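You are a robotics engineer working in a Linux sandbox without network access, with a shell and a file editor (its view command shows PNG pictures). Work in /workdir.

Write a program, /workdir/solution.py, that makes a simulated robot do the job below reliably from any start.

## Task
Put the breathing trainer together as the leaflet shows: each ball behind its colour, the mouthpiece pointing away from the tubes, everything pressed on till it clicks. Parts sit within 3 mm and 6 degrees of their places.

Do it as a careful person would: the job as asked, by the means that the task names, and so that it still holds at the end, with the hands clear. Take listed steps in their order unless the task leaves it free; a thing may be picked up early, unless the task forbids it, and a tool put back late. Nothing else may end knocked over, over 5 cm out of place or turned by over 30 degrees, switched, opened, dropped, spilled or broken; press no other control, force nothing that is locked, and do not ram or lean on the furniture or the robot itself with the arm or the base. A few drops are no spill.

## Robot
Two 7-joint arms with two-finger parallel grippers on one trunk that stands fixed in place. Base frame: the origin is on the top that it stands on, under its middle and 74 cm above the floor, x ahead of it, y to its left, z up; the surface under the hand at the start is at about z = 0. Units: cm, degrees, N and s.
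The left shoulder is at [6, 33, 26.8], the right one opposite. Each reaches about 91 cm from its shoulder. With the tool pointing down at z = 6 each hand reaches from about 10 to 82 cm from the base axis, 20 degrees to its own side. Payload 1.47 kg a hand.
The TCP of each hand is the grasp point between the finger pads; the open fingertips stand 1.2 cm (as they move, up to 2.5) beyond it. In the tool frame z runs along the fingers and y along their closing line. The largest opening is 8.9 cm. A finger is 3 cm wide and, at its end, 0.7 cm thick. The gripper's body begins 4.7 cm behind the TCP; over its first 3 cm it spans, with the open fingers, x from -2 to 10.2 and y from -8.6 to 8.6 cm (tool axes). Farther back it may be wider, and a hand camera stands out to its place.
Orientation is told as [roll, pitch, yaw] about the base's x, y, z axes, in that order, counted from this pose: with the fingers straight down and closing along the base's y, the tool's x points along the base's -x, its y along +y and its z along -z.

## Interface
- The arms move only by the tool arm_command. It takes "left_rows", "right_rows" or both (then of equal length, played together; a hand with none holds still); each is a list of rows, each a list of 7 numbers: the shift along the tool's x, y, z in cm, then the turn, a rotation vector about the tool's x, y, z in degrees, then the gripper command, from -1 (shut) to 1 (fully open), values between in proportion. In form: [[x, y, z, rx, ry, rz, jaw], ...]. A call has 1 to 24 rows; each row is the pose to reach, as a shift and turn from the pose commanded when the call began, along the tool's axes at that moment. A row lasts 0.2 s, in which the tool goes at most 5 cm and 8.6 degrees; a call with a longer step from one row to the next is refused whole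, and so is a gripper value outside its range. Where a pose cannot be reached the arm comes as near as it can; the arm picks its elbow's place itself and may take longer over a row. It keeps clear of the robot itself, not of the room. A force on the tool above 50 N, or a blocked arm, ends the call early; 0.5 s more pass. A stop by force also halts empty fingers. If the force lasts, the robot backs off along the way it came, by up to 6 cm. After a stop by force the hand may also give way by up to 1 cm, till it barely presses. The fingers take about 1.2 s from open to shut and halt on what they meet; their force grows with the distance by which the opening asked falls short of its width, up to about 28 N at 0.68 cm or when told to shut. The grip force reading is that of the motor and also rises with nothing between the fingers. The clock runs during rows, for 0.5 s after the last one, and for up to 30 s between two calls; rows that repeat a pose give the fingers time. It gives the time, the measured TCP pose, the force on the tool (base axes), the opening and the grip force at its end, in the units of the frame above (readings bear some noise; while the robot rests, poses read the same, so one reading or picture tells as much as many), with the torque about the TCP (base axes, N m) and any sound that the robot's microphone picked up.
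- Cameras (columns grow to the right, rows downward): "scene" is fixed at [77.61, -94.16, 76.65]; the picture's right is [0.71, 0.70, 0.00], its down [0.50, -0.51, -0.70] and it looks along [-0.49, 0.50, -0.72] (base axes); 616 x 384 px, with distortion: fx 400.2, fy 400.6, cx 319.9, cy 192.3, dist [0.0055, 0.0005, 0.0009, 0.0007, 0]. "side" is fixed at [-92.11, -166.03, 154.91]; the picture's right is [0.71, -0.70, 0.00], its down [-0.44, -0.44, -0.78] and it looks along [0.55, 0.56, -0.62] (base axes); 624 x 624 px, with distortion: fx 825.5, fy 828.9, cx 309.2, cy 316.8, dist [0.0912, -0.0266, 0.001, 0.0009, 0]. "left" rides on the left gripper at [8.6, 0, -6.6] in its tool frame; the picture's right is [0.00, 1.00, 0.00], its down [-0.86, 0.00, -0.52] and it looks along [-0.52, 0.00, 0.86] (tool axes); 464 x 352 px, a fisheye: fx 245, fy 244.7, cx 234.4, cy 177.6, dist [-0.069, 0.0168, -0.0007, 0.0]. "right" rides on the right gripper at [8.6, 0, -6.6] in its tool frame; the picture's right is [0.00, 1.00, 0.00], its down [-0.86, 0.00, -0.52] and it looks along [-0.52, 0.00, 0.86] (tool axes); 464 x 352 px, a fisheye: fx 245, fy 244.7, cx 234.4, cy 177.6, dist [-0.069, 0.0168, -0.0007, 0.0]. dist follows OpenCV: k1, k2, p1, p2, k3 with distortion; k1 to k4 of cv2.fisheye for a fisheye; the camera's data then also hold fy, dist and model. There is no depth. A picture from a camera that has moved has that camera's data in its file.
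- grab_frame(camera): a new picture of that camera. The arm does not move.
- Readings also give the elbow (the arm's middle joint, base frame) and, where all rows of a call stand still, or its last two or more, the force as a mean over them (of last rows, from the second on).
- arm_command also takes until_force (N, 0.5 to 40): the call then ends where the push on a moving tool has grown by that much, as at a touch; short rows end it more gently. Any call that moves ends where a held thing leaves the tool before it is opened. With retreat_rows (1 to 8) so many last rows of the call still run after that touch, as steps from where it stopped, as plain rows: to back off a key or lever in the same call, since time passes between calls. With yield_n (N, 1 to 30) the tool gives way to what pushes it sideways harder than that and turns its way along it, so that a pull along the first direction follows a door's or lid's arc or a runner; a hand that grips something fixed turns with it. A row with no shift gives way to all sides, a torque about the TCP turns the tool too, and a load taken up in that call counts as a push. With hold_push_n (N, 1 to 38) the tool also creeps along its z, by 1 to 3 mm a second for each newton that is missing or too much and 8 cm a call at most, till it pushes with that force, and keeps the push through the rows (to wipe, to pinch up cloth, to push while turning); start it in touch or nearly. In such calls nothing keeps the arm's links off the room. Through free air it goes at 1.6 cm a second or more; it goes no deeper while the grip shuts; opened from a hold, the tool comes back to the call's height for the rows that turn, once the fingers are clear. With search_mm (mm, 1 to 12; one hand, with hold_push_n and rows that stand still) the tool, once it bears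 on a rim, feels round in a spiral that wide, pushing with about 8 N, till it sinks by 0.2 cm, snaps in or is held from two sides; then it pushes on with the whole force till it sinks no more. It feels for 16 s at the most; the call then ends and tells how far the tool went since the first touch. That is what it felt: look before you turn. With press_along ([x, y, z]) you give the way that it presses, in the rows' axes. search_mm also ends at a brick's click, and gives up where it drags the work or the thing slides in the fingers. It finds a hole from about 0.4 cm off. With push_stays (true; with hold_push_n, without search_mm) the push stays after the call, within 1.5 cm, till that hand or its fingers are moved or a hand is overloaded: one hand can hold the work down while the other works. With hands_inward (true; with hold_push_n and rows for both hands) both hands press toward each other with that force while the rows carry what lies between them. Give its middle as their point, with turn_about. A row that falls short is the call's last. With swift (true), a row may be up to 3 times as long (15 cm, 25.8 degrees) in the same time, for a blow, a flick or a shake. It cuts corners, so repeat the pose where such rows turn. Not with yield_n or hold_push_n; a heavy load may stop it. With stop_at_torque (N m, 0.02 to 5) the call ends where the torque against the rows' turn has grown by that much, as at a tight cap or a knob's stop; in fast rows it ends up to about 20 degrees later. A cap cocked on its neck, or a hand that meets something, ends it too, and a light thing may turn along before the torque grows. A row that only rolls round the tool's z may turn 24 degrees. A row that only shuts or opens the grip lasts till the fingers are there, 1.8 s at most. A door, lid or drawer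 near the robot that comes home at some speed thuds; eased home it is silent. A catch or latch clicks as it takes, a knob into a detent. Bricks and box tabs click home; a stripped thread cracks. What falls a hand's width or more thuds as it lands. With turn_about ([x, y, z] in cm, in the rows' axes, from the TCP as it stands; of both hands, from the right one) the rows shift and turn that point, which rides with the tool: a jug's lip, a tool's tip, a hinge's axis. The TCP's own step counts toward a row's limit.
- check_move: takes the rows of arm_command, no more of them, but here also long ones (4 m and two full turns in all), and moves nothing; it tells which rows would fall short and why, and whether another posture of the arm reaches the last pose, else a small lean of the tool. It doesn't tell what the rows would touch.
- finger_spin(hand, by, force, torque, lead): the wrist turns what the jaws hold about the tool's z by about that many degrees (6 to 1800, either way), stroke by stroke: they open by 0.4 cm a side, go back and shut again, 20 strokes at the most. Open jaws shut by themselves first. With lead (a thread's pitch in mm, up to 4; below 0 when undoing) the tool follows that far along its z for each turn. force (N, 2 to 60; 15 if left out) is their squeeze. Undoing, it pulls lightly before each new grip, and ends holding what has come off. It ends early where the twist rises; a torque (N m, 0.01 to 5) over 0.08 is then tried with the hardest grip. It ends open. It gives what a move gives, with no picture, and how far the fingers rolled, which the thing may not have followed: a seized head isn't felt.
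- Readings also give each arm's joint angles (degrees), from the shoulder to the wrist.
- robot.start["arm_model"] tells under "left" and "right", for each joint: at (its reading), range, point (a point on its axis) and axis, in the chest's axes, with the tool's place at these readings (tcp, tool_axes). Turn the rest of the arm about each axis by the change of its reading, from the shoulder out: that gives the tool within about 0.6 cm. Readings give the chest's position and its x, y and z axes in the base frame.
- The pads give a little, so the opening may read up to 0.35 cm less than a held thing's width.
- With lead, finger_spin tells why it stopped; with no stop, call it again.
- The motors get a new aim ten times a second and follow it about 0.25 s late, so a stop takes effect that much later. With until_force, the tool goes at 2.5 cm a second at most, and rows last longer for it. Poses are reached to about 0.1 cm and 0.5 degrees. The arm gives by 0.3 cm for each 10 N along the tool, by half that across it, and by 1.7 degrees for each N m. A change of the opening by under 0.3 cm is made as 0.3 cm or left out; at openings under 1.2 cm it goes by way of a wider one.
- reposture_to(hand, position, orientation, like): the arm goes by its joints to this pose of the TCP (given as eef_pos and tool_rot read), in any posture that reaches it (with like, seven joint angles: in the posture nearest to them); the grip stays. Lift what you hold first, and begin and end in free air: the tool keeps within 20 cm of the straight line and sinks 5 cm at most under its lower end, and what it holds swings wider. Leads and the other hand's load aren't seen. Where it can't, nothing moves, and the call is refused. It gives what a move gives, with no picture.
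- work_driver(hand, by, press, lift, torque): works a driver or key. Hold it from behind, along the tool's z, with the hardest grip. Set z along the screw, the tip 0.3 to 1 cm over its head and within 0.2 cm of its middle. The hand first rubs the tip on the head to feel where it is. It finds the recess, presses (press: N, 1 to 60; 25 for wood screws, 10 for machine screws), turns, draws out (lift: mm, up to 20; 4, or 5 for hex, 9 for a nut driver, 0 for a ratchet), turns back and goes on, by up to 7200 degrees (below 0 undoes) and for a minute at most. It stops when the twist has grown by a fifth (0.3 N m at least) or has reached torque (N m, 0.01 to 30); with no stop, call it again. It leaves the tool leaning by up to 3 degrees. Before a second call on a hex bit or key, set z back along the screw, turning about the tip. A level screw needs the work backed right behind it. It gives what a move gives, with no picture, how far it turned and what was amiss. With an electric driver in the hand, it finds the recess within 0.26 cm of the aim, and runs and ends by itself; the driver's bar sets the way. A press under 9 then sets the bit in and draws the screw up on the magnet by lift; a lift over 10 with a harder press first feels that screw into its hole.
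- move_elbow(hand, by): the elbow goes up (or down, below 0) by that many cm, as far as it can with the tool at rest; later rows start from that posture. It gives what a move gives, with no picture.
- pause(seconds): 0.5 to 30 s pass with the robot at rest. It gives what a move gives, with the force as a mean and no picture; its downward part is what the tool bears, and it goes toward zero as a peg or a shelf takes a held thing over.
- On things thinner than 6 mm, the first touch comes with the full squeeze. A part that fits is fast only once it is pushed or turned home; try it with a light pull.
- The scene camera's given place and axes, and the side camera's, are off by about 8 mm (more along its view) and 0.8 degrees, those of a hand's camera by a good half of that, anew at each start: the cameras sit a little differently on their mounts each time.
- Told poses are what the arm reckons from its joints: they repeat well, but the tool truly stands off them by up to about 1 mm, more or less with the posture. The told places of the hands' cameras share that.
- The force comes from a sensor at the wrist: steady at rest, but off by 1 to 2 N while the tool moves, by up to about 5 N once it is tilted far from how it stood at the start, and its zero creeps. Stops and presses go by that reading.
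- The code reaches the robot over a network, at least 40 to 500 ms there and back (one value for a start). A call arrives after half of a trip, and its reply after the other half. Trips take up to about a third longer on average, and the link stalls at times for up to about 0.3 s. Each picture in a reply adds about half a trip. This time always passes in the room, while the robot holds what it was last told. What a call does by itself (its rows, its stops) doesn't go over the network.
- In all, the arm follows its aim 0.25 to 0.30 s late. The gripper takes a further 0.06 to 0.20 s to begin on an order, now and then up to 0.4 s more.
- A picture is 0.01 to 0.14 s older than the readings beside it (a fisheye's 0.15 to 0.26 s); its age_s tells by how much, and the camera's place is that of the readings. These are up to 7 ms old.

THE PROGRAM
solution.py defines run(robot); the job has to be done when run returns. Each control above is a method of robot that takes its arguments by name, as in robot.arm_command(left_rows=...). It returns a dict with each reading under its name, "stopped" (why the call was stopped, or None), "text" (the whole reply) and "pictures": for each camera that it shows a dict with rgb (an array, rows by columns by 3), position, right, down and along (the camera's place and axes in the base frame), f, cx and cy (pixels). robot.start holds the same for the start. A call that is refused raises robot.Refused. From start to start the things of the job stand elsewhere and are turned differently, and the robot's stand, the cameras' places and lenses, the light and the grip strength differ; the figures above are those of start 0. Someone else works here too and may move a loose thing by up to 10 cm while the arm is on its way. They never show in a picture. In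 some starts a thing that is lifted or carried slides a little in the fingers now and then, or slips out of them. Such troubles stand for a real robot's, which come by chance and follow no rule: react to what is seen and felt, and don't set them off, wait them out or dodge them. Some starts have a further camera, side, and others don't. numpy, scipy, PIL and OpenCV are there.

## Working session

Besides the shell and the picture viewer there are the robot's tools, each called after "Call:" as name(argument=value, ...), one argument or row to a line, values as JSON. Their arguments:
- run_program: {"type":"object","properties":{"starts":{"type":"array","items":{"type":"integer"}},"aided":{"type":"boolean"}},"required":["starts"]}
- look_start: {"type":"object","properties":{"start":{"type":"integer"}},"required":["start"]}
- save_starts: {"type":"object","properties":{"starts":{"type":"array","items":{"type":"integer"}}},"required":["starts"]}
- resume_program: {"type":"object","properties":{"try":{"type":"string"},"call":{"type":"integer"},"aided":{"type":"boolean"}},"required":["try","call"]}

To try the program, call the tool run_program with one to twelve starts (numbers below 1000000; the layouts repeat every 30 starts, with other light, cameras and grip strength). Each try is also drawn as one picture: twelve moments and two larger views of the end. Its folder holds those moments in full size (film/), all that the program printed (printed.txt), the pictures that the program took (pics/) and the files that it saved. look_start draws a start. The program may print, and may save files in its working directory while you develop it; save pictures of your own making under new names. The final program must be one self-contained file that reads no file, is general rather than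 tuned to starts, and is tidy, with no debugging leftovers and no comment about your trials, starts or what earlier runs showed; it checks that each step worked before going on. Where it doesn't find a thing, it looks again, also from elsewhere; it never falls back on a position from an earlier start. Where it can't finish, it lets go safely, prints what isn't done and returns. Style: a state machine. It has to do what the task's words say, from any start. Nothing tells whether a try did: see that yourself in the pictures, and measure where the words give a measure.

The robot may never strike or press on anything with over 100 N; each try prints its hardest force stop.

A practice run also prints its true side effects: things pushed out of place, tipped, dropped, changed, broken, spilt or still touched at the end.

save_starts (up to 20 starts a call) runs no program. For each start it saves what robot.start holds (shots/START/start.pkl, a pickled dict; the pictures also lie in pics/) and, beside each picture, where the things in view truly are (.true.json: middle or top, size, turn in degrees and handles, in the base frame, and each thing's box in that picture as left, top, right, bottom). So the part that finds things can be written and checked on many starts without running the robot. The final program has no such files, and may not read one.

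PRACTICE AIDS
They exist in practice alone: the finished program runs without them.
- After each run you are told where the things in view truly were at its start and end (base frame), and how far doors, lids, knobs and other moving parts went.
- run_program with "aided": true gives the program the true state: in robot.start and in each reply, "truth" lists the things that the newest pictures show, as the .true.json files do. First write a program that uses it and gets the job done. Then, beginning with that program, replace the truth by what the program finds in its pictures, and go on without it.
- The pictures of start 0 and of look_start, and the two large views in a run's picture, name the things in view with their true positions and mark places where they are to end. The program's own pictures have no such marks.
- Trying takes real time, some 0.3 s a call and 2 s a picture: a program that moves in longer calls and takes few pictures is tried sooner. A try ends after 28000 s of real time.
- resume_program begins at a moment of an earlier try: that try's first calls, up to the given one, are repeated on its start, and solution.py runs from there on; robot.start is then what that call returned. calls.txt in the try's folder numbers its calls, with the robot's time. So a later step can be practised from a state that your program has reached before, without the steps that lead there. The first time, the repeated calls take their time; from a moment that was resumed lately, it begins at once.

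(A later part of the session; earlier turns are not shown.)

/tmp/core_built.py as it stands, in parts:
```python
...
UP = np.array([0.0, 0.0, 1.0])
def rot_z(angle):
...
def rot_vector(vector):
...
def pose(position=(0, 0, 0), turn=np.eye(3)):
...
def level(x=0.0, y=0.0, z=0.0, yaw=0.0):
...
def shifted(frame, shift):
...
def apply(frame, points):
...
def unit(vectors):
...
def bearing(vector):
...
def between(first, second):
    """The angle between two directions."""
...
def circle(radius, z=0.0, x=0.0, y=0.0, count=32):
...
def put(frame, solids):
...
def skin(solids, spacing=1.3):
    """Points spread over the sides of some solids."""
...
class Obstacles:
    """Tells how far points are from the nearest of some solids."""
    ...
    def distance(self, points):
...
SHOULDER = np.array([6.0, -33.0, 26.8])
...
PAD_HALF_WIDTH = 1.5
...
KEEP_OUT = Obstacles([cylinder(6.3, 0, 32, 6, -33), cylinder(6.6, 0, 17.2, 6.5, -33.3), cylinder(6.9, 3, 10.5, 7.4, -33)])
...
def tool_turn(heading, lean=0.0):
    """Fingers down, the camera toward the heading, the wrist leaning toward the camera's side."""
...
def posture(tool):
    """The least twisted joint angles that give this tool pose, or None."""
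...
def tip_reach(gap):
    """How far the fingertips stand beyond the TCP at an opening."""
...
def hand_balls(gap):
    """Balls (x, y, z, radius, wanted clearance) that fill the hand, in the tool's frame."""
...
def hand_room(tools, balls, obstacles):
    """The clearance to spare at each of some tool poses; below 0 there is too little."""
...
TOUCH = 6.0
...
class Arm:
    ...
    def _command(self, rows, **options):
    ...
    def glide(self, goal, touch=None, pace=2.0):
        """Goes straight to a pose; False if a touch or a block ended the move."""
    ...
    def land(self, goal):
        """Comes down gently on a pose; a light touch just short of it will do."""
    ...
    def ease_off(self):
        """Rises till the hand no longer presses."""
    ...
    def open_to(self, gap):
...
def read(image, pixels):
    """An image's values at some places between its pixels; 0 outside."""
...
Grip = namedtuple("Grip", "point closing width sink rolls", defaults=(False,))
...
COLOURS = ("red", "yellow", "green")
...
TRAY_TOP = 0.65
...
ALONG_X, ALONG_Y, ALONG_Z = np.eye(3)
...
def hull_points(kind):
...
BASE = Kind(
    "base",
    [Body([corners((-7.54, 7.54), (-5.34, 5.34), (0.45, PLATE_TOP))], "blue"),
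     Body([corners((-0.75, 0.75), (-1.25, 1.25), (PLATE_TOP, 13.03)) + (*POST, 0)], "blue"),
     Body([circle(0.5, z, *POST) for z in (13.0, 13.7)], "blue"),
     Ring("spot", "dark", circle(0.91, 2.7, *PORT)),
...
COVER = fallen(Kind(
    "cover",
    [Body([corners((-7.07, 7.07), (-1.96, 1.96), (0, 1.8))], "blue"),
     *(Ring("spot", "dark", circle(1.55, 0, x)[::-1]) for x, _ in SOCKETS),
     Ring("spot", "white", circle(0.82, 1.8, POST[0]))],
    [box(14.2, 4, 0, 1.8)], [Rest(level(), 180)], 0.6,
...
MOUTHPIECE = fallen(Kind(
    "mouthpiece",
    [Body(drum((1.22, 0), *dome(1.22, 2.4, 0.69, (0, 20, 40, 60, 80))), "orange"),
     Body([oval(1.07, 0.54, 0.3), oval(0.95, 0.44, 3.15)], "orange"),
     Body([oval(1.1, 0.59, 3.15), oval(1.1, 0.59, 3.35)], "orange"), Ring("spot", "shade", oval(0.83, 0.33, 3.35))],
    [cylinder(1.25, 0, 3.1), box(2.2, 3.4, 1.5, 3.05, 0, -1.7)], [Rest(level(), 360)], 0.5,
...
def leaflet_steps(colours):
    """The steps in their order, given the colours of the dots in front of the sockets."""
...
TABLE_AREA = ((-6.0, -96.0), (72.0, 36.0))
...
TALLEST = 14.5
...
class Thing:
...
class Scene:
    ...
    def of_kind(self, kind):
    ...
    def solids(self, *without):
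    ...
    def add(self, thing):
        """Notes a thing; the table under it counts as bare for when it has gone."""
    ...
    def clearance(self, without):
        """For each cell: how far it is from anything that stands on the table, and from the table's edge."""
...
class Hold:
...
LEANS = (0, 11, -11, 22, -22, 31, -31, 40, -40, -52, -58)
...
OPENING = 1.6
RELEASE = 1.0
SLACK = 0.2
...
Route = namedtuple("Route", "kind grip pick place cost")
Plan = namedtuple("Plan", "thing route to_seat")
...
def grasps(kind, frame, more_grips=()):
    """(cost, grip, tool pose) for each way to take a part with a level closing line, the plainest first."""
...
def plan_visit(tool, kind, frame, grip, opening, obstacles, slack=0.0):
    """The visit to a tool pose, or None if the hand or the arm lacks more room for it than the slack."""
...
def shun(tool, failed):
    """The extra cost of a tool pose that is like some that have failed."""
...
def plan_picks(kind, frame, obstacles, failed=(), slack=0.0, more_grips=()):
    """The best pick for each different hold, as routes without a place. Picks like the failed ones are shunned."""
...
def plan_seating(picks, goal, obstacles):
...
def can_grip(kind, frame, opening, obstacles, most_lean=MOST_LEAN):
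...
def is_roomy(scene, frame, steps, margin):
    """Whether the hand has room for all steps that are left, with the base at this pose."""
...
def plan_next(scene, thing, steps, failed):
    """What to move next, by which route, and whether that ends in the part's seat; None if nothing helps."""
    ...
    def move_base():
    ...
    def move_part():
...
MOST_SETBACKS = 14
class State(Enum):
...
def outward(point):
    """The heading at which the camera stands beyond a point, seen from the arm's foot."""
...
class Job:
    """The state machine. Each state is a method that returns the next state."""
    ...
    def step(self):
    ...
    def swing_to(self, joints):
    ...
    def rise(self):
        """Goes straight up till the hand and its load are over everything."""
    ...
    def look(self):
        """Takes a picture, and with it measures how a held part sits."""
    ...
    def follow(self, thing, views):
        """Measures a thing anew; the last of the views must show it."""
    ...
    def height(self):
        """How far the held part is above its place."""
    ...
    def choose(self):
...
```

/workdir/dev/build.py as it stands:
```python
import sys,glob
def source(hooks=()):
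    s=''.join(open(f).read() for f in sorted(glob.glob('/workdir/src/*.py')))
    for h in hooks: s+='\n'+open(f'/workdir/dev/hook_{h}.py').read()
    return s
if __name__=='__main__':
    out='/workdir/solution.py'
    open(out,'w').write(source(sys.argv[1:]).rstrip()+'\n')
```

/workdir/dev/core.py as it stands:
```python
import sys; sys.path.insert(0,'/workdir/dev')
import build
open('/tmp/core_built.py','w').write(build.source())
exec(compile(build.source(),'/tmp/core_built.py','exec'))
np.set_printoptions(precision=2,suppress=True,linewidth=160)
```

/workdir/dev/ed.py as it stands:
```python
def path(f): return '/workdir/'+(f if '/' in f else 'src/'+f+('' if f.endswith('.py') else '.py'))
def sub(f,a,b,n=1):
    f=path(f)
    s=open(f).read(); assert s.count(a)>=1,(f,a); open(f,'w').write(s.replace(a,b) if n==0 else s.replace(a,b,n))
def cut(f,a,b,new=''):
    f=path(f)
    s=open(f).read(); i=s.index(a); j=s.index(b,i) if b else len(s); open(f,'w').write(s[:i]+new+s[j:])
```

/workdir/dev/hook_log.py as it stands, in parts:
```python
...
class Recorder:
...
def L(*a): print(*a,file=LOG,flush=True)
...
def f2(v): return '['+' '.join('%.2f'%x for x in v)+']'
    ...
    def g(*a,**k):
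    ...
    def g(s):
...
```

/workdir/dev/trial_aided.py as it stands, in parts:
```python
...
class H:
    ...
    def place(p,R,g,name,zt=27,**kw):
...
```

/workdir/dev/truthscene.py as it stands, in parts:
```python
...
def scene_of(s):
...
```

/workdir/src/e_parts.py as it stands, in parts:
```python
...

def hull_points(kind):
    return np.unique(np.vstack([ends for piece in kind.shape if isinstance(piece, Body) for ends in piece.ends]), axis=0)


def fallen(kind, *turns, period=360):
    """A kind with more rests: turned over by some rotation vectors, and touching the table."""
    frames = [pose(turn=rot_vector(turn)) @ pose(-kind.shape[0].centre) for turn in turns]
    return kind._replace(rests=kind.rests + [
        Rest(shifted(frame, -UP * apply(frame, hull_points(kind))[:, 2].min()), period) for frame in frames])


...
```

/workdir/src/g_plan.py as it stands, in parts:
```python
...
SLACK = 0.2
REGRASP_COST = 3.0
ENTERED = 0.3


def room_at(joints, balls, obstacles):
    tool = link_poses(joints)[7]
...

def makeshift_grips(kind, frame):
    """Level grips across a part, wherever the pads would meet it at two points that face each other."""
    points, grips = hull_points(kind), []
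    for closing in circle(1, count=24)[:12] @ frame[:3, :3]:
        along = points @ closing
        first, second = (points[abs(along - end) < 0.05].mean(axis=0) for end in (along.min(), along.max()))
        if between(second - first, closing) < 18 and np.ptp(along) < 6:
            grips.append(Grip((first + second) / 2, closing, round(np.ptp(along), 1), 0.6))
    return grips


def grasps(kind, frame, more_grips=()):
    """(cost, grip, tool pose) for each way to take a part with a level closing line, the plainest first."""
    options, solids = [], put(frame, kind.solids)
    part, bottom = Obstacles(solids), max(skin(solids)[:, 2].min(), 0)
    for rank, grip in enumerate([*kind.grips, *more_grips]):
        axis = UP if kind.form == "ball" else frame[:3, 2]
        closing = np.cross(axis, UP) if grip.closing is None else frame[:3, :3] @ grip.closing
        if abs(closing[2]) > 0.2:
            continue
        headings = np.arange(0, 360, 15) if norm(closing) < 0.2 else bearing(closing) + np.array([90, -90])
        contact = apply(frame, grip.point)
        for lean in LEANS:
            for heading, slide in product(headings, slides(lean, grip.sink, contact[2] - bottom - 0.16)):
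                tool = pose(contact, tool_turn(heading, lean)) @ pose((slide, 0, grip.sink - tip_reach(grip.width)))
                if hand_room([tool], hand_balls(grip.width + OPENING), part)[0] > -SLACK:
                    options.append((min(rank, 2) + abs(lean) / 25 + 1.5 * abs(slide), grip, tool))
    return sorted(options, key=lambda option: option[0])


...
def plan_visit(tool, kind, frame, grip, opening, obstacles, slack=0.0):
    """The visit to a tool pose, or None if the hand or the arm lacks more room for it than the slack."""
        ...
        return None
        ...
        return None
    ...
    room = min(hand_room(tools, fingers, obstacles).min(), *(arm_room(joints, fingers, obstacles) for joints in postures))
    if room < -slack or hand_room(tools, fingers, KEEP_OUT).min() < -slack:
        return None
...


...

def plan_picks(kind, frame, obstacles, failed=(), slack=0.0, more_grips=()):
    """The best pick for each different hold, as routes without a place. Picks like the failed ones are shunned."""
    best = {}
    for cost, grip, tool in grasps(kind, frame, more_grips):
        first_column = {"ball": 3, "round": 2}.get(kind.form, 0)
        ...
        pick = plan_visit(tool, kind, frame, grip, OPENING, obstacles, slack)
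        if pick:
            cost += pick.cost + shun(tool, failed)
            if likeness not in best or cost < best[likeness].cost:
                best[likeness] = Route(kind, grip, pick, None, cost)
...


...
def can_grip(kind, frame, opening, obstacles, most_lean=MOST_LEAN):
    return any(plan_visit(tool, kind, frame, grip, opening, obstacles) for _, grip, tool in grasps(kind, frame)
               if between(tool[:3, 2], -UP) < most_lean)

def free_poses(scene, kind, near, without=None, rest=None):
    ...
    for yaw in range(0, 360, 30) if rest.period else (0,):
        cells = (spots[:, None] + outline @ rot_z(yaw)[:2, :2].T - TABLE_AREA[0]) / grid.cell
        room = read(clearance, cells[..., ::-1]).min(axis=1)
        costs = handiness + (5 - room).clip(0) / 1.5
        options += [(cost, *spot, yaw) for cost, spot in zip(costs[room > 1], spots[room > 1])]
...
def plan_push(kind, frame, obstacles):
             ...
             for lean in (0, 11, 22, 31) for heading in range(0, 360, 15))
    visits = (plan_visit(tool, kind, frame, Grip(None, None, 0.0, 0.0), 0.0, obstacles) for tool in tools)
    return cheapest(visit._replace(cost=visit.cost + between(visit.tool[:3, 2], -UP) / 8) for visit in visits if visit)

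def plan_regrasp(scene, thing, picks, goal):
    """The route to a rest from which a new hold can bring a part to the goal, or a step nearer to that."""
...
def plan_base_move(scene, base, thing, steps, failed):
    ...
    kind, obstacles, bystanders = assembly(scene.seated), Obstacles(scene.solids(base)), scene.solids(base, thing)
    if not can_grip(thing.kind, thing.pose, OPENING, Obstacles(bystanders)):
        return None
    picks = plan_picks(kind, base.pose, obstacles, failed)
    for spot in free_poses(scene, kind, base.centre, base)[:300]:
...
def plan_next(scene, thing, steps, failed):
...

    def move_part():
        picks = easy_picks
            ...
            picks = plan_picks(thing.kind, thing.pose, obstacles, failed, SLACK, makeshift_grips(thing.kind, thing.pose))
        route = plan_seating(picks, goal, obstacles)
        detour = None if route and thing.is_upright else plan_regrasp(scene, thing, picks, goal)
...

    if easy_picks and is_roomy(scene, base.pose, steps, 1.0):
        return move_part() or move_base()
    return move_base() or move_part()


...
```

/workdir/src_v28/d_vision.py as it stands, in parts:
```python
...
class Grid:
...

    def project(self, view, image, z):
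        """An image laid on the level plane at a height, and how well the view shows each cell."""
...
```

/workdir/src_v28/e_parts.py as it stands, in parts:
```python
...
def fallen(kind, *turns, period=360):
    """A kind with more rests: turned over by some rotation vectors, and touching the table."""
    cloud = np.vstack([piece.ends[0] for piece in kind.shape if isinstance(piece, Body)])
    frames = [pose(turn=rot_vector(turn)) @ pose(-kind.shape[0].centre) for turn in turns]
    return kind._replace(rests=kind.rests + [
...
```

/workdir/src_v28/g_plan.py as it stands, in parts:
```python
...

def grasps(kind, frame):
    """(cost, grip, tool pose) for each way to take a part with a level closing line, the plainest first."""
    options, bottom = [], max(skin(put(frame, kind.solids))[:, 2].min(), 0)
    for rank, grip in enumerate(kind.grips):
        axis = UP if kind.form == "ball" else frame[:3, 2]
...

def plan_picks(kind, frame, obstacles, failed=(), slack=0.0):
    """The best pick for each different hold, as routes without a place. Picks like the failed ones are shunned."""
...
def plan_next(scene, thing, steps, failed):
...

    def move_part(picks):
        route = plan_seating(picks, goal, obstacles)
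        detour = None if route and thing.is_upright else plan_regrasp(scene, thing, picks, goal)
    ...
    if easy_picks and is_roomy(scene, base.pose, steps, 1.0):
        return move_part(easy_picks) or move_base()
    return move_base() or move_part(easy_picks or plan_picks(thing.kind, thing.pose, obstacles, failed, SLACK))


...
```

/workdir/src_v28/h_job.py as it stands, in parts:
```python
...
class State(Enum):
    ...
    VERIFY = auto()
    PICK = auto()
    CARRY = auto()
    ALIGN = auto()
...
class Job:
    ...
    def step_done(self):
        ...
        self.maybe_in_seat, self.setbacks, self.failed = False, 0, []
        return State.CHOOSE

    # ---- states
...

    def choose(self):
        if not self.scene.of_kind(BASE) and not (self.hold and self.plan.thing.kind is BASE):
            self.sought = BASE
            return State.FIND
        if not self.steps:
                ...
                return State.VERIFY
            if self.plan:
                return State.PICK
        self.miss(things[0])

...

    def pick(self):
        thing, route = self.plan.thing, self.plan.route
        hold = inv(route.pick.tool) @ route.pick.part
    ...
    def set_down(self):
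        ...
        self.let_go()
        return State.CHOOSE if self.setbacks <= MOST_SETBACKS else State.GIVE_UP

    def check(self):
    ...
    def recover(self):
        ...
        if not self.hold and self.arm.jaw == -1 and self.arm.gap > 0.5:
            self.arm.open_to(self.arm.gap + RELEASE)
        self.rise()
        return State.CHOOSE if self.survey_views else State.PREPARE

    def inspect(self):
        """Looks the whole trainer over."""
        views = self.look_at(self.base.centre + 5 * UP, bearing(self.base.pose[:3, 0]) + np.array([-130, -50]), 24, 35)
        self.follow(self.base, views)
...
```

```bash
cd /workdir/dev; cat > hook_topple.py <<'E'
# practice only: lets parts go tilted, so that they land in any state; pulls one tube loose
TOPPLE=('tube','cover','filter','mouthpiece')
_rise=Job.rise; DROPPED=set(); RNG=np.random.default_rng(int(time.time()*1000)%100000)
def rise_and_drop(s):
    kind=s.steps and len(s.scene.seated)<len(s.steps) and s.step.kind
    if sys._getframe(1).f_code.co_name=='pick' and s.plan.thing.kind is not BASE and kind.name not in DROPPED and kind.name in TOPPLE:
        DROPPED.add(kind.name); h=RNG.uniform(5,9)+3*(kind is COVER); L('   DROP',kind.name,'%.0f'%h,f2(s.plan.thing.centre))
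        s.arm.glide(shifted(s.arm.tool,UP*h)); w=s.arm.held_width; back=s.arm.tool
        turn={'tube':(0,RNG.choice([-1,1])*14,0),'cover':(RNG.choice([-1,1])*38,0,0)}.get(kind.name,(RNG.normal()*12,RNG.normal()*12,0))
        s.arm.glide(s.arm.tool@pose(turn=rot_vector(turn)),TOUCH)
        s.arm.open_to(w+2.5); s.arm.glide(back,TOUCH); s.arm.jaw=-1.0; s.arm.held_width=w; s.arm._command([[0,0,0,0,0,0,-1.0]]*2)
    _rise(s)
Job.rise=rise_and_drop
_let=Job.let_go
def let_and_pop(s):
    if s.plan.to_seat and len(s.scene.seated)==2 and 'pop' not in DROPPED and s.arm.clicked:
        DROPPED.add('pop'); s.arm.ease_off()
        for k in range(8):
            if s.arm.popped: break
            s.arm.glide(shifted(s.arm.tool,UP*0.2))
        L('   PULLED',k,s.arm.popped,s.height()); s.arm.glide(shifted(s.arm.tool,-UP*max(s.height()-0.3,0)),4)
    _let(s)
Job.let_go=let_and_pop
E
cd ..; python3 dev/build.py log; cat dev/sum.py
```

```text
import sys,glob,re
for d in sorted(glob.glob(f'/workdir/runs/{sys.argv[1]}*')):
    try: L=open(d+'/log.txt').read().split('\n')
    except FileNotFoundError: continue
    out=[]; 
    for l in L:
        m=re.match(r"   plan \('([a-z ]+)', (\w+)",l)
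        if m: out.append('| '+m[1][:3]+('' if m[2]=='True' else '>'))
        m=re.match(r'   (sink|feel|bear) (True |False )?(\[.*?\]|\d+) short \[(.*?)\]',l)
        if m and '2.50' not in m[3]: out.append(('f' if m[1]=='feel' else 't' if m[1]=='bear' else 'P' if float(m[3].strip('[]').split()[1])>10 else 't')+('%.2f'%float(m[4].split()[2]))+('*' if 'snap' in l else ''))
        if l.startswith('VERIFY'): out.append('V')
        if l.startswith('FIND'): out.append('F')
        if 'Error' in l: out.append('ERROR '+l)
        if l.startswith('INSPECT'): out.append('END')
        if l.startswith('   DROP') or l.startswith('   LOST'): out.append(l.split()[0])
        if 'SLID' in l: out.append('SLID')
        if '!!' in l and 'slipped' not in l: out.append('!!'+re.sub(r'Trouble (the )?','',l[6:].split('|')[0]).strip()[:38]+'@'+re.search(r'call (\d+)',l)[1])
    print(d.split('/')[-1],' '.join(out)[:int(sys.argv[2]) if len(sys.argv)>2 else 900])
```

Call:
run_program(
  starts=[125,155],
  aided=true,
)

```text
start 125: the program ran to its end; ended at 649 s after 413 calls; force stops 0; side effects: none; picture: runs/033_start125/film.png
truly, at the start (base frame, cm): trainer base middle [16.9, -15.5, 6.9], turned 76.0 degrees; red ball middle [11.2, 2.4, 1.7], turned 175.0 degrees; yellow ball middle [12.2, 14.4, 1.7], turned 175.0 degrees; green ball middle [11.7, 8.4, 1.7], turned 175.0 degrees; clear tube middle [20.2, 13.7, 6.4], turned 175.0 degrees; clear tube middle [19.7, 7.7, 6.4], turned 175.0 degrees; clear tube middle [19.1, 1.7, 6.4], turned 175.0 degrees; trainer cover middle [38.4, -10.9, 0.9], turned 78.0 degrees; air filter middle [28.9, -28.1, 1.9], turned -111.0 degrees; mouthpiece middle [11.9, -41.1, 1.2], turned 112.0 degrees; leaflet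 middle [54.6, -15.5, 13.3], turned -91.0 degrees; blue lead middle [33.5, 24.7, 0.2]; peg drainer middle [15.7, 8.1, 1.0], turned -95.0 degrees; filter holder middle [22.0, -29.0, 0.5], turned -90.0 degrees; blue plug middle [18.7, 22.4, 0.6], turned -90.0 degrees; blue plug middle [18.7, 27.0, 0.6], turned -90.0 degrees
truly, at the end (base frame, cm): trainer base middle [17.1, -15.4, 6.9], turned 76.0 degrees; red ball middle [13.6, -19.5, 2.7], turned -126.0 degrees; yellow ball middle [14.5, -15.9, 2.7], turned -152.0 degrees; green ball middle [15.4, -12.2, 2.7], turned -142.0 degrees; clear tube middle [15.4, -12.2, 7.4], turned 151.0 degrees; clear tube middle [14.5, -15.9, 7.4], turned -45.0 degrees; clear tube middle [13.5, -19.5, 7.4], turned 30.0 degrees; trainer cover middle [14.7, -14.8, 13.4], turned 76.0 degrees; air filter middle [21.1, -11.5, 3.5], turned -140.0 degrees; mouthpiece middle [11.9, -41.0, 1.2], turned 112.0 degrees; filter holder middle [22.0, -29.0, 0.5], turned -90.0 degrees
pick: there is no clear way for the arm
choose: the mouthpiece is not where it was
choose: the mouthpiece is not where it was
choose: the mouthpiece is not where it was
choose: the mouthpiece is not where it was
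pick: the arm fell short of a pose
recover: the arm fell short of a pose
recover: the arm fell short of a pose
recover: the arm fell short of a pose
recover: the arm fell short of a pose
recover: the arm fell short of a pose
recover: the arm fell short of a pose
recover: the arm fell short of a pose
recover: the arm fell short of a pose
recover: the arm fell short of a pose
recover: the arm fell short of a pose
Not done: mouthpiece

start 155: the program ran to its end; ended at 744 s after 474 calls; force stops 0; side effects: none; picture: runs/033_start155/film.png
truly, at the start (base frame, cm): trainer base middle [16.9, -15.5, 6.9], turned 76.0 degrees; red ball middle [11.2, 2.4, 1.7], turned 175.0 degrees; yellow ball middle [12.2, 14.4, 1.7], turned 175.0 degrees; green ball middle [11.7, 8.4, 1.7], turned 175.0 degrees; clear tube middle [20.1, 13.7, 6.4], turned 175.0 degrees; clear tube middle [19.6, 7.7, 6.4], turned 175.0 degrees; clear tube middle [19.1, 1.7, 6.4], turned 175.0 degrees; trainer cover middle [38.4, -10.9, 0.9], turned 78.0 degrees; air filter middle [28.9, -28.1, 1.9], turned -111.0 degrees; mouthpiece middle [11.9, -41.1, 1.2], turned 112.0 degrees; leaflet middle [54.6, -15.5, 13.3], turned -91.0 degrees; filter holder middle [22.0, -29.0, 0.5], turned -90.0 degrees; blue lead middle [33.5, 24.7, 0.2]; peg drainer middle [15.7, 8.1, 1.0], turned -95.0 degrees; blue plug middle [18.7, 22.4, 0.6], turned -90.0 degrees; red lead middle [33.4, 33.7, 0.2]
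truly, at the end (base frame, cm): trainer base middle [17.3, -15.2, 6.9], turned 77.0 degrees; red ball middle [13.8, -19.5, 2.7], turned -128.0 degrees; yellow ball middle [14.7, -15.7, 2.7], turned 133.0 degrees; green ball middle [15.5, -12.0, 2.7], turned -137.0 degrees; clear tube middle [15.5, -12.0, 7.4], turned -87.0 degrees; clear tube middle [14.7, -15.8, 7.4], turned -28.0 degrees; clear tube middle [13.8, -19.5, 7.4], turned 27.0 degrees; trainer cover middle [14.9, -14.7, 13.4], turned 77.0 degrees; air filter middle [21.2, -11.2, 3.5], turned -109.0 degrees; mouthpiece middle [22.2, -11.4, 6.0], turned 77.0 degrees; filter holder middle [22.0, -29.0, 0.5], turned -90.0 degrees; peg drainer middle [15.7, 8.0, 1.0], turned -95.0 degrees; leaflet middle [54.6, -15.5, 13.3], turned -91.0 degrees; blue plug middle [18.7, 22.4, 0.6], turned -90.0 degrees
choose: the mouthpiece is not where it was
choose: the mouthpiece is not where it was
choose: the mouthpiece is not where it was
choose: the mouthpiece is not where it was
choose: the mouthpiece is not where it was
set_down: the part slipped out of the fingers
The trainer is together.
```

```bash
cd /workdir; for s in 125 155; do sed -n '/plan (.filter/,$p' runs/033_start$s/log.txt | sed -n '/^VERIFY/,$p' | grep -v "^CHOOSE\|^RECOVER\|^FIND\|^VERIFY\|hold same\|inseat\|track base" | cut -c1-170 | uniq -w 50 | head -48; echo; done
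```

```text
   spot mouthpiece 3 views [0.92 0.92 0.57 0.56 0.51]  ['err [0.03 0.03 0.11] tilt 94.9/94']
   study mouthpiece True 3 views [0.94 0.94 0.93 0.93 0.92]  err [0.03 0.03 0.12] tilt 95.1/94
   plan None
   !! Trouble the mouthpiece is not where it was | call 294 tool [17.30 -38.08 27.85] gap 4.81 None None
   spot mouthpiece 2 views [0.95 0.95 0.47 0.44 0.43]  ['err [0.02 0.03 0.06] tilt 92.3/94']
   spot mouthpiece 3 views [0.90 0.90 0.55 0.54 0.46]  ['err [0.03 0.02 0.13] tilt 96.1/94']
   study mouthpiece True 3 views [0.92 0.91 0.90 0.90 0.90]  err [0.03 0.03 0.12] tilt 95.9/94
   plan None
   !! Trouble the mouthpiece is not where it was | call 309 tool [17.39 -38.06 27.88] gap 4.81 None None
   spot mouthpiece 2 views [0.87 0.85 0.47 0.46 0.41]  ['err [0.02 0.03 0.05] tilt 92.7/94']
   spot mouthpiece 3 views [0.88 0.87 0.58 0.49 0.45]  ['err [0.04 0.01 0.12] tilt 95.9/94']
   study mouthpiece True 3 views [0.90 0.90 0.89 0.89 0.88]  err [0.04 0.00 0.14] tilt 96.9/94
   plan None
   !! Trouble the mouthpiece is not where it was | call 324 tool [17.37 -38.06 27.88] gap 4.81 None None
   spot mouthpiece 2 views [0.85 0.83 0.56 0.51 0.37]  ['err [0.03 0.07 0.09] tilt 94.6/94']
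   spot mouthpiece 3 views [0.91 0.90 0.57 0.49 0.46]  ['err [0.01 0.05 0.11] tilt 95.3/94']
   study mouthpiece True 3 views [0.91 0.91 0.91 0.91 0.91]  err [0.01 0.05 0.10] tilt 94.9/94
   plan None
   !! Trouble the mouthpiece is not where it was | call 339 tool [17.39 -38.07 27.88] gap 4.81 None None
   spot mouthpiece 2 views [0.93 0.88 0.49 0.44 0.43]  ['err [0.02 0.07 0.06] tilt 92.0/94']
   spot mouthpiece 3 views [0.87 0.87 0.54 0.53 0.47]  ['err [0.07 0.02 0.08] tilt 95.0/94']
   study mouthpiece True 3 views [0.89 0.88 0.88 0.87 0.87]  err [0.07 0.02 0.08] tilt 95.4/94
   plan ('mouthpiece', False, 'lean 31>32 cost 23.8', '[13.30 -42.39 1.44]', '[34.16 -39.99 1.38]')
PICK call 354 t None cpu 101
   track mouthpiece True 0.96/66 err [0.04 -0.01 0.08] tilt 95.4/94
   track mouthpiece True 0.96/102 0.96/168 0.95/170 err [0.05 -0.02 0.03] tilt 92.6/94
   closed 4.43 26.3 [-0.5, 0.0, 0.5]
   hold0 0.72/81 0.73 bias [-0.05 -0.01 0.03 0.03 0.22 0.27] err [0.13 -0.13 -0.09] tilt 92.5/94
   !! Trouble the arm fell short of a pose | call 370 tool [11.98 -40.96 4.36] gap 4.43 None [-0.4, 0.3, 0.0]
GIVE_UP call 410 t 643.1 cpu 102

   spot mouthpiece 3 views [0.96 0.96 0.53 0.53 0.45]  ['err [0.10 0.03 0.11] tilt 94.1/94']
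   study mouthpiece True 3 views [0.97 0.96 0.96 0.96 0.95]  err [0.09 0.03 0.10] tilt 93.8/94
   plan None
   !! Trouble the mouthpiece is not where it was | call 296 tool [17.45 -38.10 27.86] gap 4.81 None None
   spot mouthpiece 2 views [0.98 0.96 0.59 0.52 0.39]  ['err [0.07 0.05 0.09] tilt 93.6/94']
   spot mouthpiece 3 views [0.90 0.90 0.56 0.51 0.45]  ['err [0.08 0.03 0.08] tilt 93.0/94']
   study mouthpiece True 3 views [0.90 0.90 0.90 0.90 0.90]  err [0.08 0.03 0.09] tilt 93.0/94
   plan None
   !! Trouble the mouthpiece is not where it was | call 311 tool [17.36 -38.02 27.91] gap 4.81 None None
   spot mouthpiece 2 views [0.95 0.94 0.52 0.51 0.41]  ['err [0.09 0.04 0.07] tilt 93.1/94']
   spot mouthpiece 3 views [0.93 0.93 0.52 0.48 0.42]  ['err [0.10 0.04 0.09] tilt 93.9/94']
   study mouthpiece True 3 views [0.93 0.93 0.93 0.93 0.93]  err [0.10 0.04 0.09] tilt 93.7/94
   plan None
   !! Trouble the mouthpiece is not where it was | call 326 tool [17.46 -38.00 27.86] gap 4.81 None None
   spot mouthpiece 2 views [0.96 0.96 0.41 0.38 0.38]  ['err [0.09 0.04 0.10] tilt 93.6/94']
   spot mouthpiece 3 views [0.92 0.91 0.50 0.49 0.43]  ['err [0.11 0.06 0.11] tilt 94.7/94']
   study mouthpiece True 3 views [0.92 0.92 0.92 0.92 0.91]  err [0.11 0.06 0.12] tilt 94.5/94
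   plan None
   !! Trouble the mouthpiece is not where it was | call 341 tool [17.41 -38.02 27.84] gap 4.81 None None
   spot mouthpiece 2 views [0.96 0.96 0.54 0.53 0.39]  ['err [0.08 0.01 0.09] tilt 93.4/94']
   spot mouthpiece 3 views [0.93 0.93 0.50 0.48 0.46]  ['err [0.09 0.01 0.09] tilt 93.8/94']
   study mouthpiece True 3 views [0.94 0.94 0.94 0.93 0.93]  err [0.09 0.01 0.10] tilt 93.7/94
   plan None
   !! Trouble the mouthpiece is not where it was | call 356 tool [17.42 -38.06 27.87] gap 4.81 None None
   spot mouthpiece 2 views [0.95 0.94 0.59 0.57 0.43]  ['err [0.08 0.07 0.09] tilt 94.5/94']
   spot mouthpiece 3 views [0.94 0.93 0.52 0.48 0.42]  ['err [0.09 0.02 0.08] tilt 93.8/94']
   study mouthpiece True 3 views [0.95 0.95 0.95 0.94 0.94]  err [0.09 0.02 0.08] tilt 93.8/94
   plan ('mouthpiece', False, 'lean 31>30 cost 22.7', '[13.37 -42.34 1.38]', '[34.16 -39.99 1.38]')
PICK call 371 t None cpu 108
   track mouthpiece True 1.00/67 err [0.06 0.00 0.08] tilt 93.8/94
   track mouthpiece True 0.89/111 0.98/178 0.97/178 err [0.08 0.01 0.04] tilt 93.3/94
   closed 4.53 27.1 [-0.2, 0.2, 0.2]
   hold0 0.82/86 0.83 bias [-0.03 0.04 -0.01 -0.11 -0.30 -0.13] err [0.08 -0.21 -0.05] tilt 93.3/93
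CARRY call 384 t 601.5 cpu 108
   hold (36, 0.46) 0.52/81 saw [-0.10 -0.00 0.07 0.00 -1.02 -0.00] SLID [-0.24 -0.00 0.15 -0.00 0.70 0.00] gap 4.39 err [-0.03 -0.21 0.05] tilt 93.9/92 n 386
SET_DOWN call 388 t 606.9 cpu 109
   hold (36, 0.36) 0.53/83 saw [-0.01 -0.00 0.04 0.00 -1.56 -0.00]  gap 4.39 err [0.06 -0.05 -0.07] tilt 93.9/92 n 390
   !! Trouble the part slipped out of the fingers | call 391 tool [34.20 -41.71 9.97] gap 2.05 stopped in row 6 (right hand): the held thing left the tool; the commanded 
   spot mouthpiece 2 views [0.96 0.96 0.50 0.46 0.46]  ['err [0.09 0.07 0.09] tilt 94.1/94']
   spot mouthpiece 3 views [0.91 0.90 0.55 0.54 0.37]  ['err [0.08 0.03 0.09] tilt 93.2/94']
   study mouthpiece True 3 views [0.91 0.91 0.91 0.91 0.91]  err [0.08 0.03 0.09] tilt 93.2/94
   plan ('mouthpiece', False, 'lean 40>53 cost 13.9', '[22.81 -49.28 1.35]', '[33.00 -45.00 0.00]')
PICK call 408 t None cpu 121
   track mouthpiece True 1.00/70 err [0.13 0.09 0.09] tilt 93.2/94
   track mouthpiece True 0.90/110 0.93/177 0.80/181 err [0.12 0.15 0.10] tilt 94.2/94
   closed 4.55 27.0 [-0.1, 0.0, -0.3]
   hold0 0.77/81 0.84 bias [-0.12 0.04 0.06 -0.93 0.68 0.87] err [0.26 0.09 -0.19] tilt 94.3/95
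CARRY call 422 t 668.4 cpu 121
```

```bash
cd /workdir/dev; cat > /tmp/e.py <<'E'
import sys; sys.path.insert(0,'/workdir/dev')
from ed import *
cut('g_plan','def makeshift_grips','def grasps(')
sub('g_plan','def grasps(kind, frame, more_grips=()):','def grasps(kind, frame):')
sub('g_plan','enumerate([*kind.grips, *more_grips])','enumerate(kind.grips)')
sub('g_plan','def plan_picks(kind, frame, obstacles, failed=(), slack=0.0, more_grips=()):','def plan_picks(kind, frame, obstacles, failed=(), slack=0.0):')
sub('g_plan','grasps(kind, frame, more_grips)','grasps(kind, frame)')
sub('g_plan','''        if pick:
            cost += pick.cost + shun(tool, failed)
''','''        if pick and shun(tool, failed) < HOPELESS:
            cost += pick.cost + shun(tool, failed)
''')
sub('g_plan','hand_room(tools, fingers, KEEP_OUT).min() < -slack','hand_room(tools, fingers, KEEP_OUT).min() < 0.1')
sub('g_plan','REGRASP_COST = 3.0\n','REGRASP_COST = 3.0\nHOPELESS = 9\nNUDGE = 6.0\nSHUT = Grip(None, None, 0.0, 0.0)\n')
sub('g_plan','plan_visit(tool, kind, frame, Grip(None, None, 0.0, 0.0), 0.0, obstacles)','plan_visit(tool, kind, frame, SHUT, 0.0, obstacles)')
sub('g_plan','''        cells = (spots[:, None] + outline @ rot_z(yaw)[:2, :2].T - TABLE_AREA[0]) / grid.cell
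        room = read(clearance, cells[..., ::-1]).min(axis=1)
''','''        room = grid.sample(clearance, spots[:, None] + outline @ rot_z(yaw)[:2, :2].T).min(axis=1)
''')
sub('d_vision','''    def project(self, view, image, z):''','''    def sample(self, values, points):
        """The values of the cells at some points."""
        return read(values, (points[..., 1::-1] - (self.y[0, 0], self.x[0, 0])) / self.cell)

    def project(self, view, image, z):''')
sub('g_plan','''def plan_regrasp(''','''def plan_nudge(scene, thing):
    """The route by which the shut fingers push a low part along the table to where it has more room, or None."""
    kind, points = thing.kind, skin(put(thing.pose, thing.kind.solids))
    if points[:, 2].min() > TRAY_TOP / 2 or points[:, 2].max() > TALLEST / 3:
        return None
    ways, obstacles = circle(1, count=36), (Obstacles(scene.solids()), Obstacles(scene.solids(thing)))
    tracks = thing.centre + ways[:, None] * np.linspace(0, NUDGE, 3)[:, None]
    gains = np.diff(scene.grid.sample(scene.clearance(thing), tracks)).cumsum(axis=1).mean(axis=1)
    for way, lean, side in product(ways[np.argsort(-gains)[:(gains > 0).sum()]], LEANS, (90, -90)):
        corner = thing.centre * (1, 1, 0) + way * (((points - thing.centre) @ way).min() - 1.4) + 0.3 * UP
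        tool = pose(corner, tool_turn(bearing(way) + side, lean)) @ level(-np.sign(lean) * PAD_HALF_WIDTH, 0, -tip_reach(0))
        visits = [plan_visit(shifted(tool, way * far), kind, shifted(thing.pose, way * far), SHUT, 0.0, obstacles[far > 0])
                  for far in np.linspace(0, NUDGE, 4).tolist()]
        if all(visits):
            return Route(kind, SHUT, visits[0], visits[-1], 0.0)
    return None


def plan_regrasp(''')
sub('g_plan','''    if not can_grip(thing.kind, thing.pose, OPENING, Obstacles(bystanders)):
        return None
''','''    if not plan_picks(thing.kind, thing.pose, Obstacles(bystanders), failed):
        return None
''')
cut('g_plan','    def move_part():','        route = plan_seating(picks, goal','    def move_part(picks):\n')
sub('g_plan','''        return move_part() or move_base()
    return move_base() or move_part()
''','''        return move_part(easy_picks) or move_base()
    return move_base() or move_part(easy_picks or plan_picks(thing.kind, thing.pose, obstacles, failed, SLACK)) or nudge()
''')
sub('g_plan','''    if easy_picks and is_roomy(''','''    def nudge():
        route = plan_nudge(scene, thing)
        return route and Plan(thing, route, False)

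    if easy_picks and is_roomy(''')
sub('e_parts','''def hull_points(kind):
    return np.unique(np.vstack([ends for piece in kind.shape if isinstance(piece, Body) for ends in piece.ends]), axis=0)


''','')
sub('e_parts','''    frames = [pose(turn=rot_vector(turn))''','''    cloud = np.vstack([piece.ends[0] for piece in kind.shape if isinstance(piece, Body)])
    frames = [pose(turn=rot_vector(turn))''')
sub('e_parts','hull_points(kind)','cloud')
sub('h_job','    PICK = auto()\n','    NUDGE = auto()\n    PICK = auto()\n')
sub('h_job','''            if self.plan:
                return State.PICK
''','''            if self.plan:
                return State.NUDGE if self.plan.route.grip is SHUT else State.PICK
''')
sub('h_job','''    def choose(self):
''','''    def choose(self):
        if self.setbacks > MOST_SETBACKS:
            return State.GIVE_UP
''')
sub('h_job','''        return State.CHOOSE if self.setbacks <= MOST_SETBACKS else State.GIVE_UP
''','''        return State.CHOOSE
''')
sub('h_job','''    def pick(self):
''','''    def nudge(self):
        """Pushes a part along the table, out of a place where the fingers cannot take it."""
        thing, route = self.plan.thing, self.plan.route
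        self.arm.open_to(0)
        self.swing_to(route.pick.hover)
        self.follow(thing, [self.look()])
        self.arm.land(route.pick.tool)
        self.arm.glide(route.place.tool, TOUCH)
        self.arm.glide(shifted(self.arm.tool, unit(route.pick.tool[:3, 3] - route.place.tool[:3, 3]) / 2), TOUCH)
        thing.pose, thing.is_sure, self.doubted = route.place.part, False, thing
        self.setbacks += 1
        self.rise()
        return State.VERIFY

    def pick(self):
''')
sub('h_job','''            self.arm.open_to(self.arm.gap + RELEASE)
        self.rise()
        return State.CHOOSE if self.survey_views''','''            self.arm.open_to(self.arm.gap + RELEASE)
        try:
            self.rise()
        except Trouble:
            self.arm.glide(shifted(self.arm.tool, rot_z(outward(self.arm.tool[:3, 3])) @ ALONG_X), TOUCH)
            raise
        return State.CHOOSE if self.survey_views''')
E
python3 /tmp/e.py; cat > t_nudge.py <<'E'
from truthscene import *
import time
from multiprocessing import Pool
def one(a):
    r,az,yaw,ri,ki=a
    sc=scene_of(5); g=sc.grid; sc.bare=(g.y>-60)&(g.y<30)&(g.x<46)&(g.x>-2); steps=leaflet_steps(COLOURS)
    for st in steps[:ki]: sc.loose.remove(sc.of_kind(st.kind)[0]); sc.seated.append(st)
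    kind=steps[ki].kind; sc.loose.remove(sc.of_kind(kind)[0]); p=SHOULDER+rot_z(az)[:,0]*r
    th=Thing(kind,level(*p[:2],0,yaw)@kind.rests[ri].pose); th.pose=shifted(th.pose,(p-apply(th.pose,skin(kind.solids).mean(0)))*(1,1,0)); sc.loose.append(th); out=[]; t0=time.time()
    for k in range(5):
        P=plan_next(sc,th,steps,())
        if not P: out.append('NONE'); break
        t,R=P.thing,P.route
        if P.to_seat: break
        out.append('%s%s(%d>%d)(%.0f,%.0f)'%(R.kind.name[0],'NUDGE' if R.grip is SHUT else '',between(R.pick.tool[:3,2],-UP),between(R.place.tool[:3,2],-UP),*(R.place.part-t.pose)[:2,3])); t.pose=R.place.part
    return '%s %s %.0fs '%(kind.name,a,time.time()-t0)+' '.join(out)
if __name__=='__main__':
    jobs=[(r,az,yaw,ri,8) for r in (9.5,10,11) for az,yaw,ri in ((-54,13,2),(-54,103,2),(-54,193,2),(-54,283,2),(-10,40,0),(-80,0,1))]
    for l in Pool(2).imap(one,jobs): print(l,flush=True)
E
timeout 550 python3 t_nudge.py
```

```text
mouthpiece (9.5, -54, 13, 2, 8) 1s NONE
mouthpiece (9.5, -54, 103, 2, 8) 1s NONE
mouthpiece (9.5, -54, 193, 2, 8) 4s m(31>31)(13,-11) m(58>36)(0,-2)
mouthpiece (9.5, -54, 283, 2, 8) 1s NONE
mouthpiece (9.5, -10, 40, 0, 8) 1s NONE
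mouthpiece (9.5, -80, 0, 1, 8) 1s NONE
mouthpiece (10, -54, 13, 2, 8) 2s NONE
mouthpiece (10, -54, 103, 2, 8) 2s NONE
mouthpiece (10, -54, 193, 2, 8) 4s m(31>31)(13,-10) m(58>36)(0,-2)
mouthpiece (10, -54, 283, 2, 8) 1s m(40>54)(18,-12)
mouthpiece (10, -10, 40, 0, 8) 1s NONE
mouthpiece (10, -80, 0, 1, 8) 1s m(40>1)(22,-10)
mouthpiece (11, -54, 13, 2, 8) 4s m(31>31)(17,-9) m(52>42)(2,0)
mouthpiece (11, -54, 103, 2, 8) 4s m(31>31)(20,-6) m(52>42)(-2,-1)
mouthpiece (11, -54, 193, 2, 8) 4s m(31>31)(13,-9) m(58>36)(0,-2)
mouthpiece (11, -54, 283, 2, 8) 1s m(40>54)(17,-11)
mouthpiece (11, -10, 40, 0, 8) 2s NONE
mouthpiece (11, -80, 0, 1, 8) 1s m(40>1)(22,-9)
```

```bash
cd /workdir/dev; cat > /tmp/a.py <<'E'
import sys; sys.path.insert(0,'/workdir/dev')
from truthscene import *
sc=scene_of(5); g=sc.grid; sc.bare=(g.y>-60)&(g.y<30)&(g.x<46)&(g.x>-2); steps=leaflet_steps(COLOURS); ki=8
for st in steps[:ki]: sc.loose.remove(sc.of_kind(st.kind)[0]); sc.seated.append(st)
kind=MOUTHPIECE; sc.loose.remove(sc.of_kind(kind)[0])
for ri in (2,3):
    F=level(0,0,0,-77)@kind.rests[ri].pose
    if F[1,2]>0: break
F=shifted(F,((11.9,-41.1,0)-apply(F,(0,-1.05,1.55)))*(1,1,0)); print(F)
thing=Thing(kind,F); sc.loose.append(thing)
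points=skin(put(thing.pose, thing.kind.solids)); print(points[:,2].min(),points[:,2].max(),thing.centre)
ways, obstacles = circle(1, count=36), (Obstacles(sc.solids()), Obstacles(sc.solids(thing)))
tracks = thing.centre + ways[:, None] * np.linspace(0, NUDGE, 3)[:, None]
gains = np.diff(sc.grid.sample(sc.clearance(thing), tracks)).cumsum(axis=1).mean(axis=1)
print(gains)
for k in np.nonzero(gains>0)[0]:
    way=ways[k]; best=[]
    for lean,side in product(LEANS,(90,-90)):
        corner = thing.centre * (1, 1, 0) + way * (((points - thing.centre) @ way).min() - 1.4) + 0.3 * UP
        tool = pose(corner, tool_turn(bearing(way) + side, lean)) @ level(-np.sign(lean) * PAD_HALF_WIDTH, 0, -tip_reach(0))
        T=[shifted(tool,way*f+UP*z) for f in (0,2,4,6) for z in np.linspace(0,15,9)]
        ko=min(KEEP_OUT.distance(apply(t,hand_balls(0)[:,:3])).__sub__(hand_balls(0)[:,3:].sum(1)).min() for t in T)
        best.append((round(float(ko),2),lean,side,round(float(hand_room([tool],hand_balls(0),obstacles[0])[0]),2),posture(tool) is not None))
    print(k*10,round(gains[k],1),sorted(best)[::-1][:2])
E
python3 /tmp/a.py
```

```text
[[ -0.02   0.97  -0.22  13.27]
 [  0.07   0.22   0.97 -42.37]
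 [  1.     0.    -0.07   1.38]
 [  0.     0.     0.     1.  ]]
-0.07875645312868262 2.6313987411276667 [ 12.75 -40.11   1.22]
[ 3.53  3.08  2.56  1.97  1.31  0.61 -0.13 -0.9  -1.67 -2.43 -3.04 -3.28 -3.4  -3.45 -3.44 -3.36 -3.23 -2.94 -2.21 -1.44 -0.67  0.09  0.82  1.51  2.14  2.72
  3.22  3.65  3.99  4.25  4.41  4.5   4.48  4.38  4.18  3.9 ]
0 3.5 [(-1.49, -58, 90, -0.1, True), (-1.75, -52, 90, -0.23, False)]
10 3.1 [(-0.68, -58, 90, 0.16, True), (-0.94, -52, 90, 0.16, False)]
20 2.6 [(-0.09, -58, 90, 0.19, True), (-0.35, -52, 90, 0.17, False)]
30 2.0 [(0.22, -58, 90, 0.35, True), (-0.03, -52, 90, 0.26, False)]
40 1.3 [(0.27, -58, 90, 0.58, True), (0.02, -52, 90, 0.53, False)]
50 0.6 [(0.06, -58, 90, 0.76, True), (-0.2, -52, 90, 0.64, False)]
210 0.1 [(0.22, -58, -90, 0.5, True), (-0.03, -52, -90, 0.47, False)]
220 0.8 [(0.28, -58, -90, 0.48, True), (0.02, -52, -90, 0.47, False)]
230 1.5 [(0.06, -58, -90, 0.41, True), (-0.2, -52, -90, 0.36, False)]
240 2.1 [(-0.42, -58, -90, 0.31, True), (-0.68, -52, -90, 0.26, False)]
250 2.7 [(-0.98, -58, -90, 0.2, True), (-1.23, -52, -90, 0.18, False)]
260 3.2 [(-1.38, -58, -90, 0.15, True), (-1.6, -52, -90, 0.15, False)]
270 3.6 [(-1.55, -58, -90, 0.14, True), (-1.72, -52, -90, 0.16, False)]
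280 4.0 [(-1.5, -58, -90, 0.16, True), (-1.61, -52, -90, 0.13, False)]
290 4.2 [(-1.72, -58, -90, -0.04, True), (-1.82, -52, -90, -0.1, False)]
300 4.4 [(-2.74, -58, -90, -0.58, False), (-3.22, -52, -90, -0.61, False)]
310 4.5 [(-3.81, -58, 90, -1.98, False), (-4.28, -52, 90, -2.42, False)]
320 4.5 [(-3.14, -58, 90, -1.19, False), (-3.26, -52, 90, -1.19, False)]
330 4.4 [(-3.43, -58, 90, -1.19, False), (-3.53, -52, 90, -1.17, False)]
340 4.2 [(-3.16, -58, 90, -1.0, False), (-3.37, -52, 90, -1.06, False)]
350 3.9 [(-2.44, -58, 90, -0.6, True), (-2.69, -52, 90, -0.61, False)]
```

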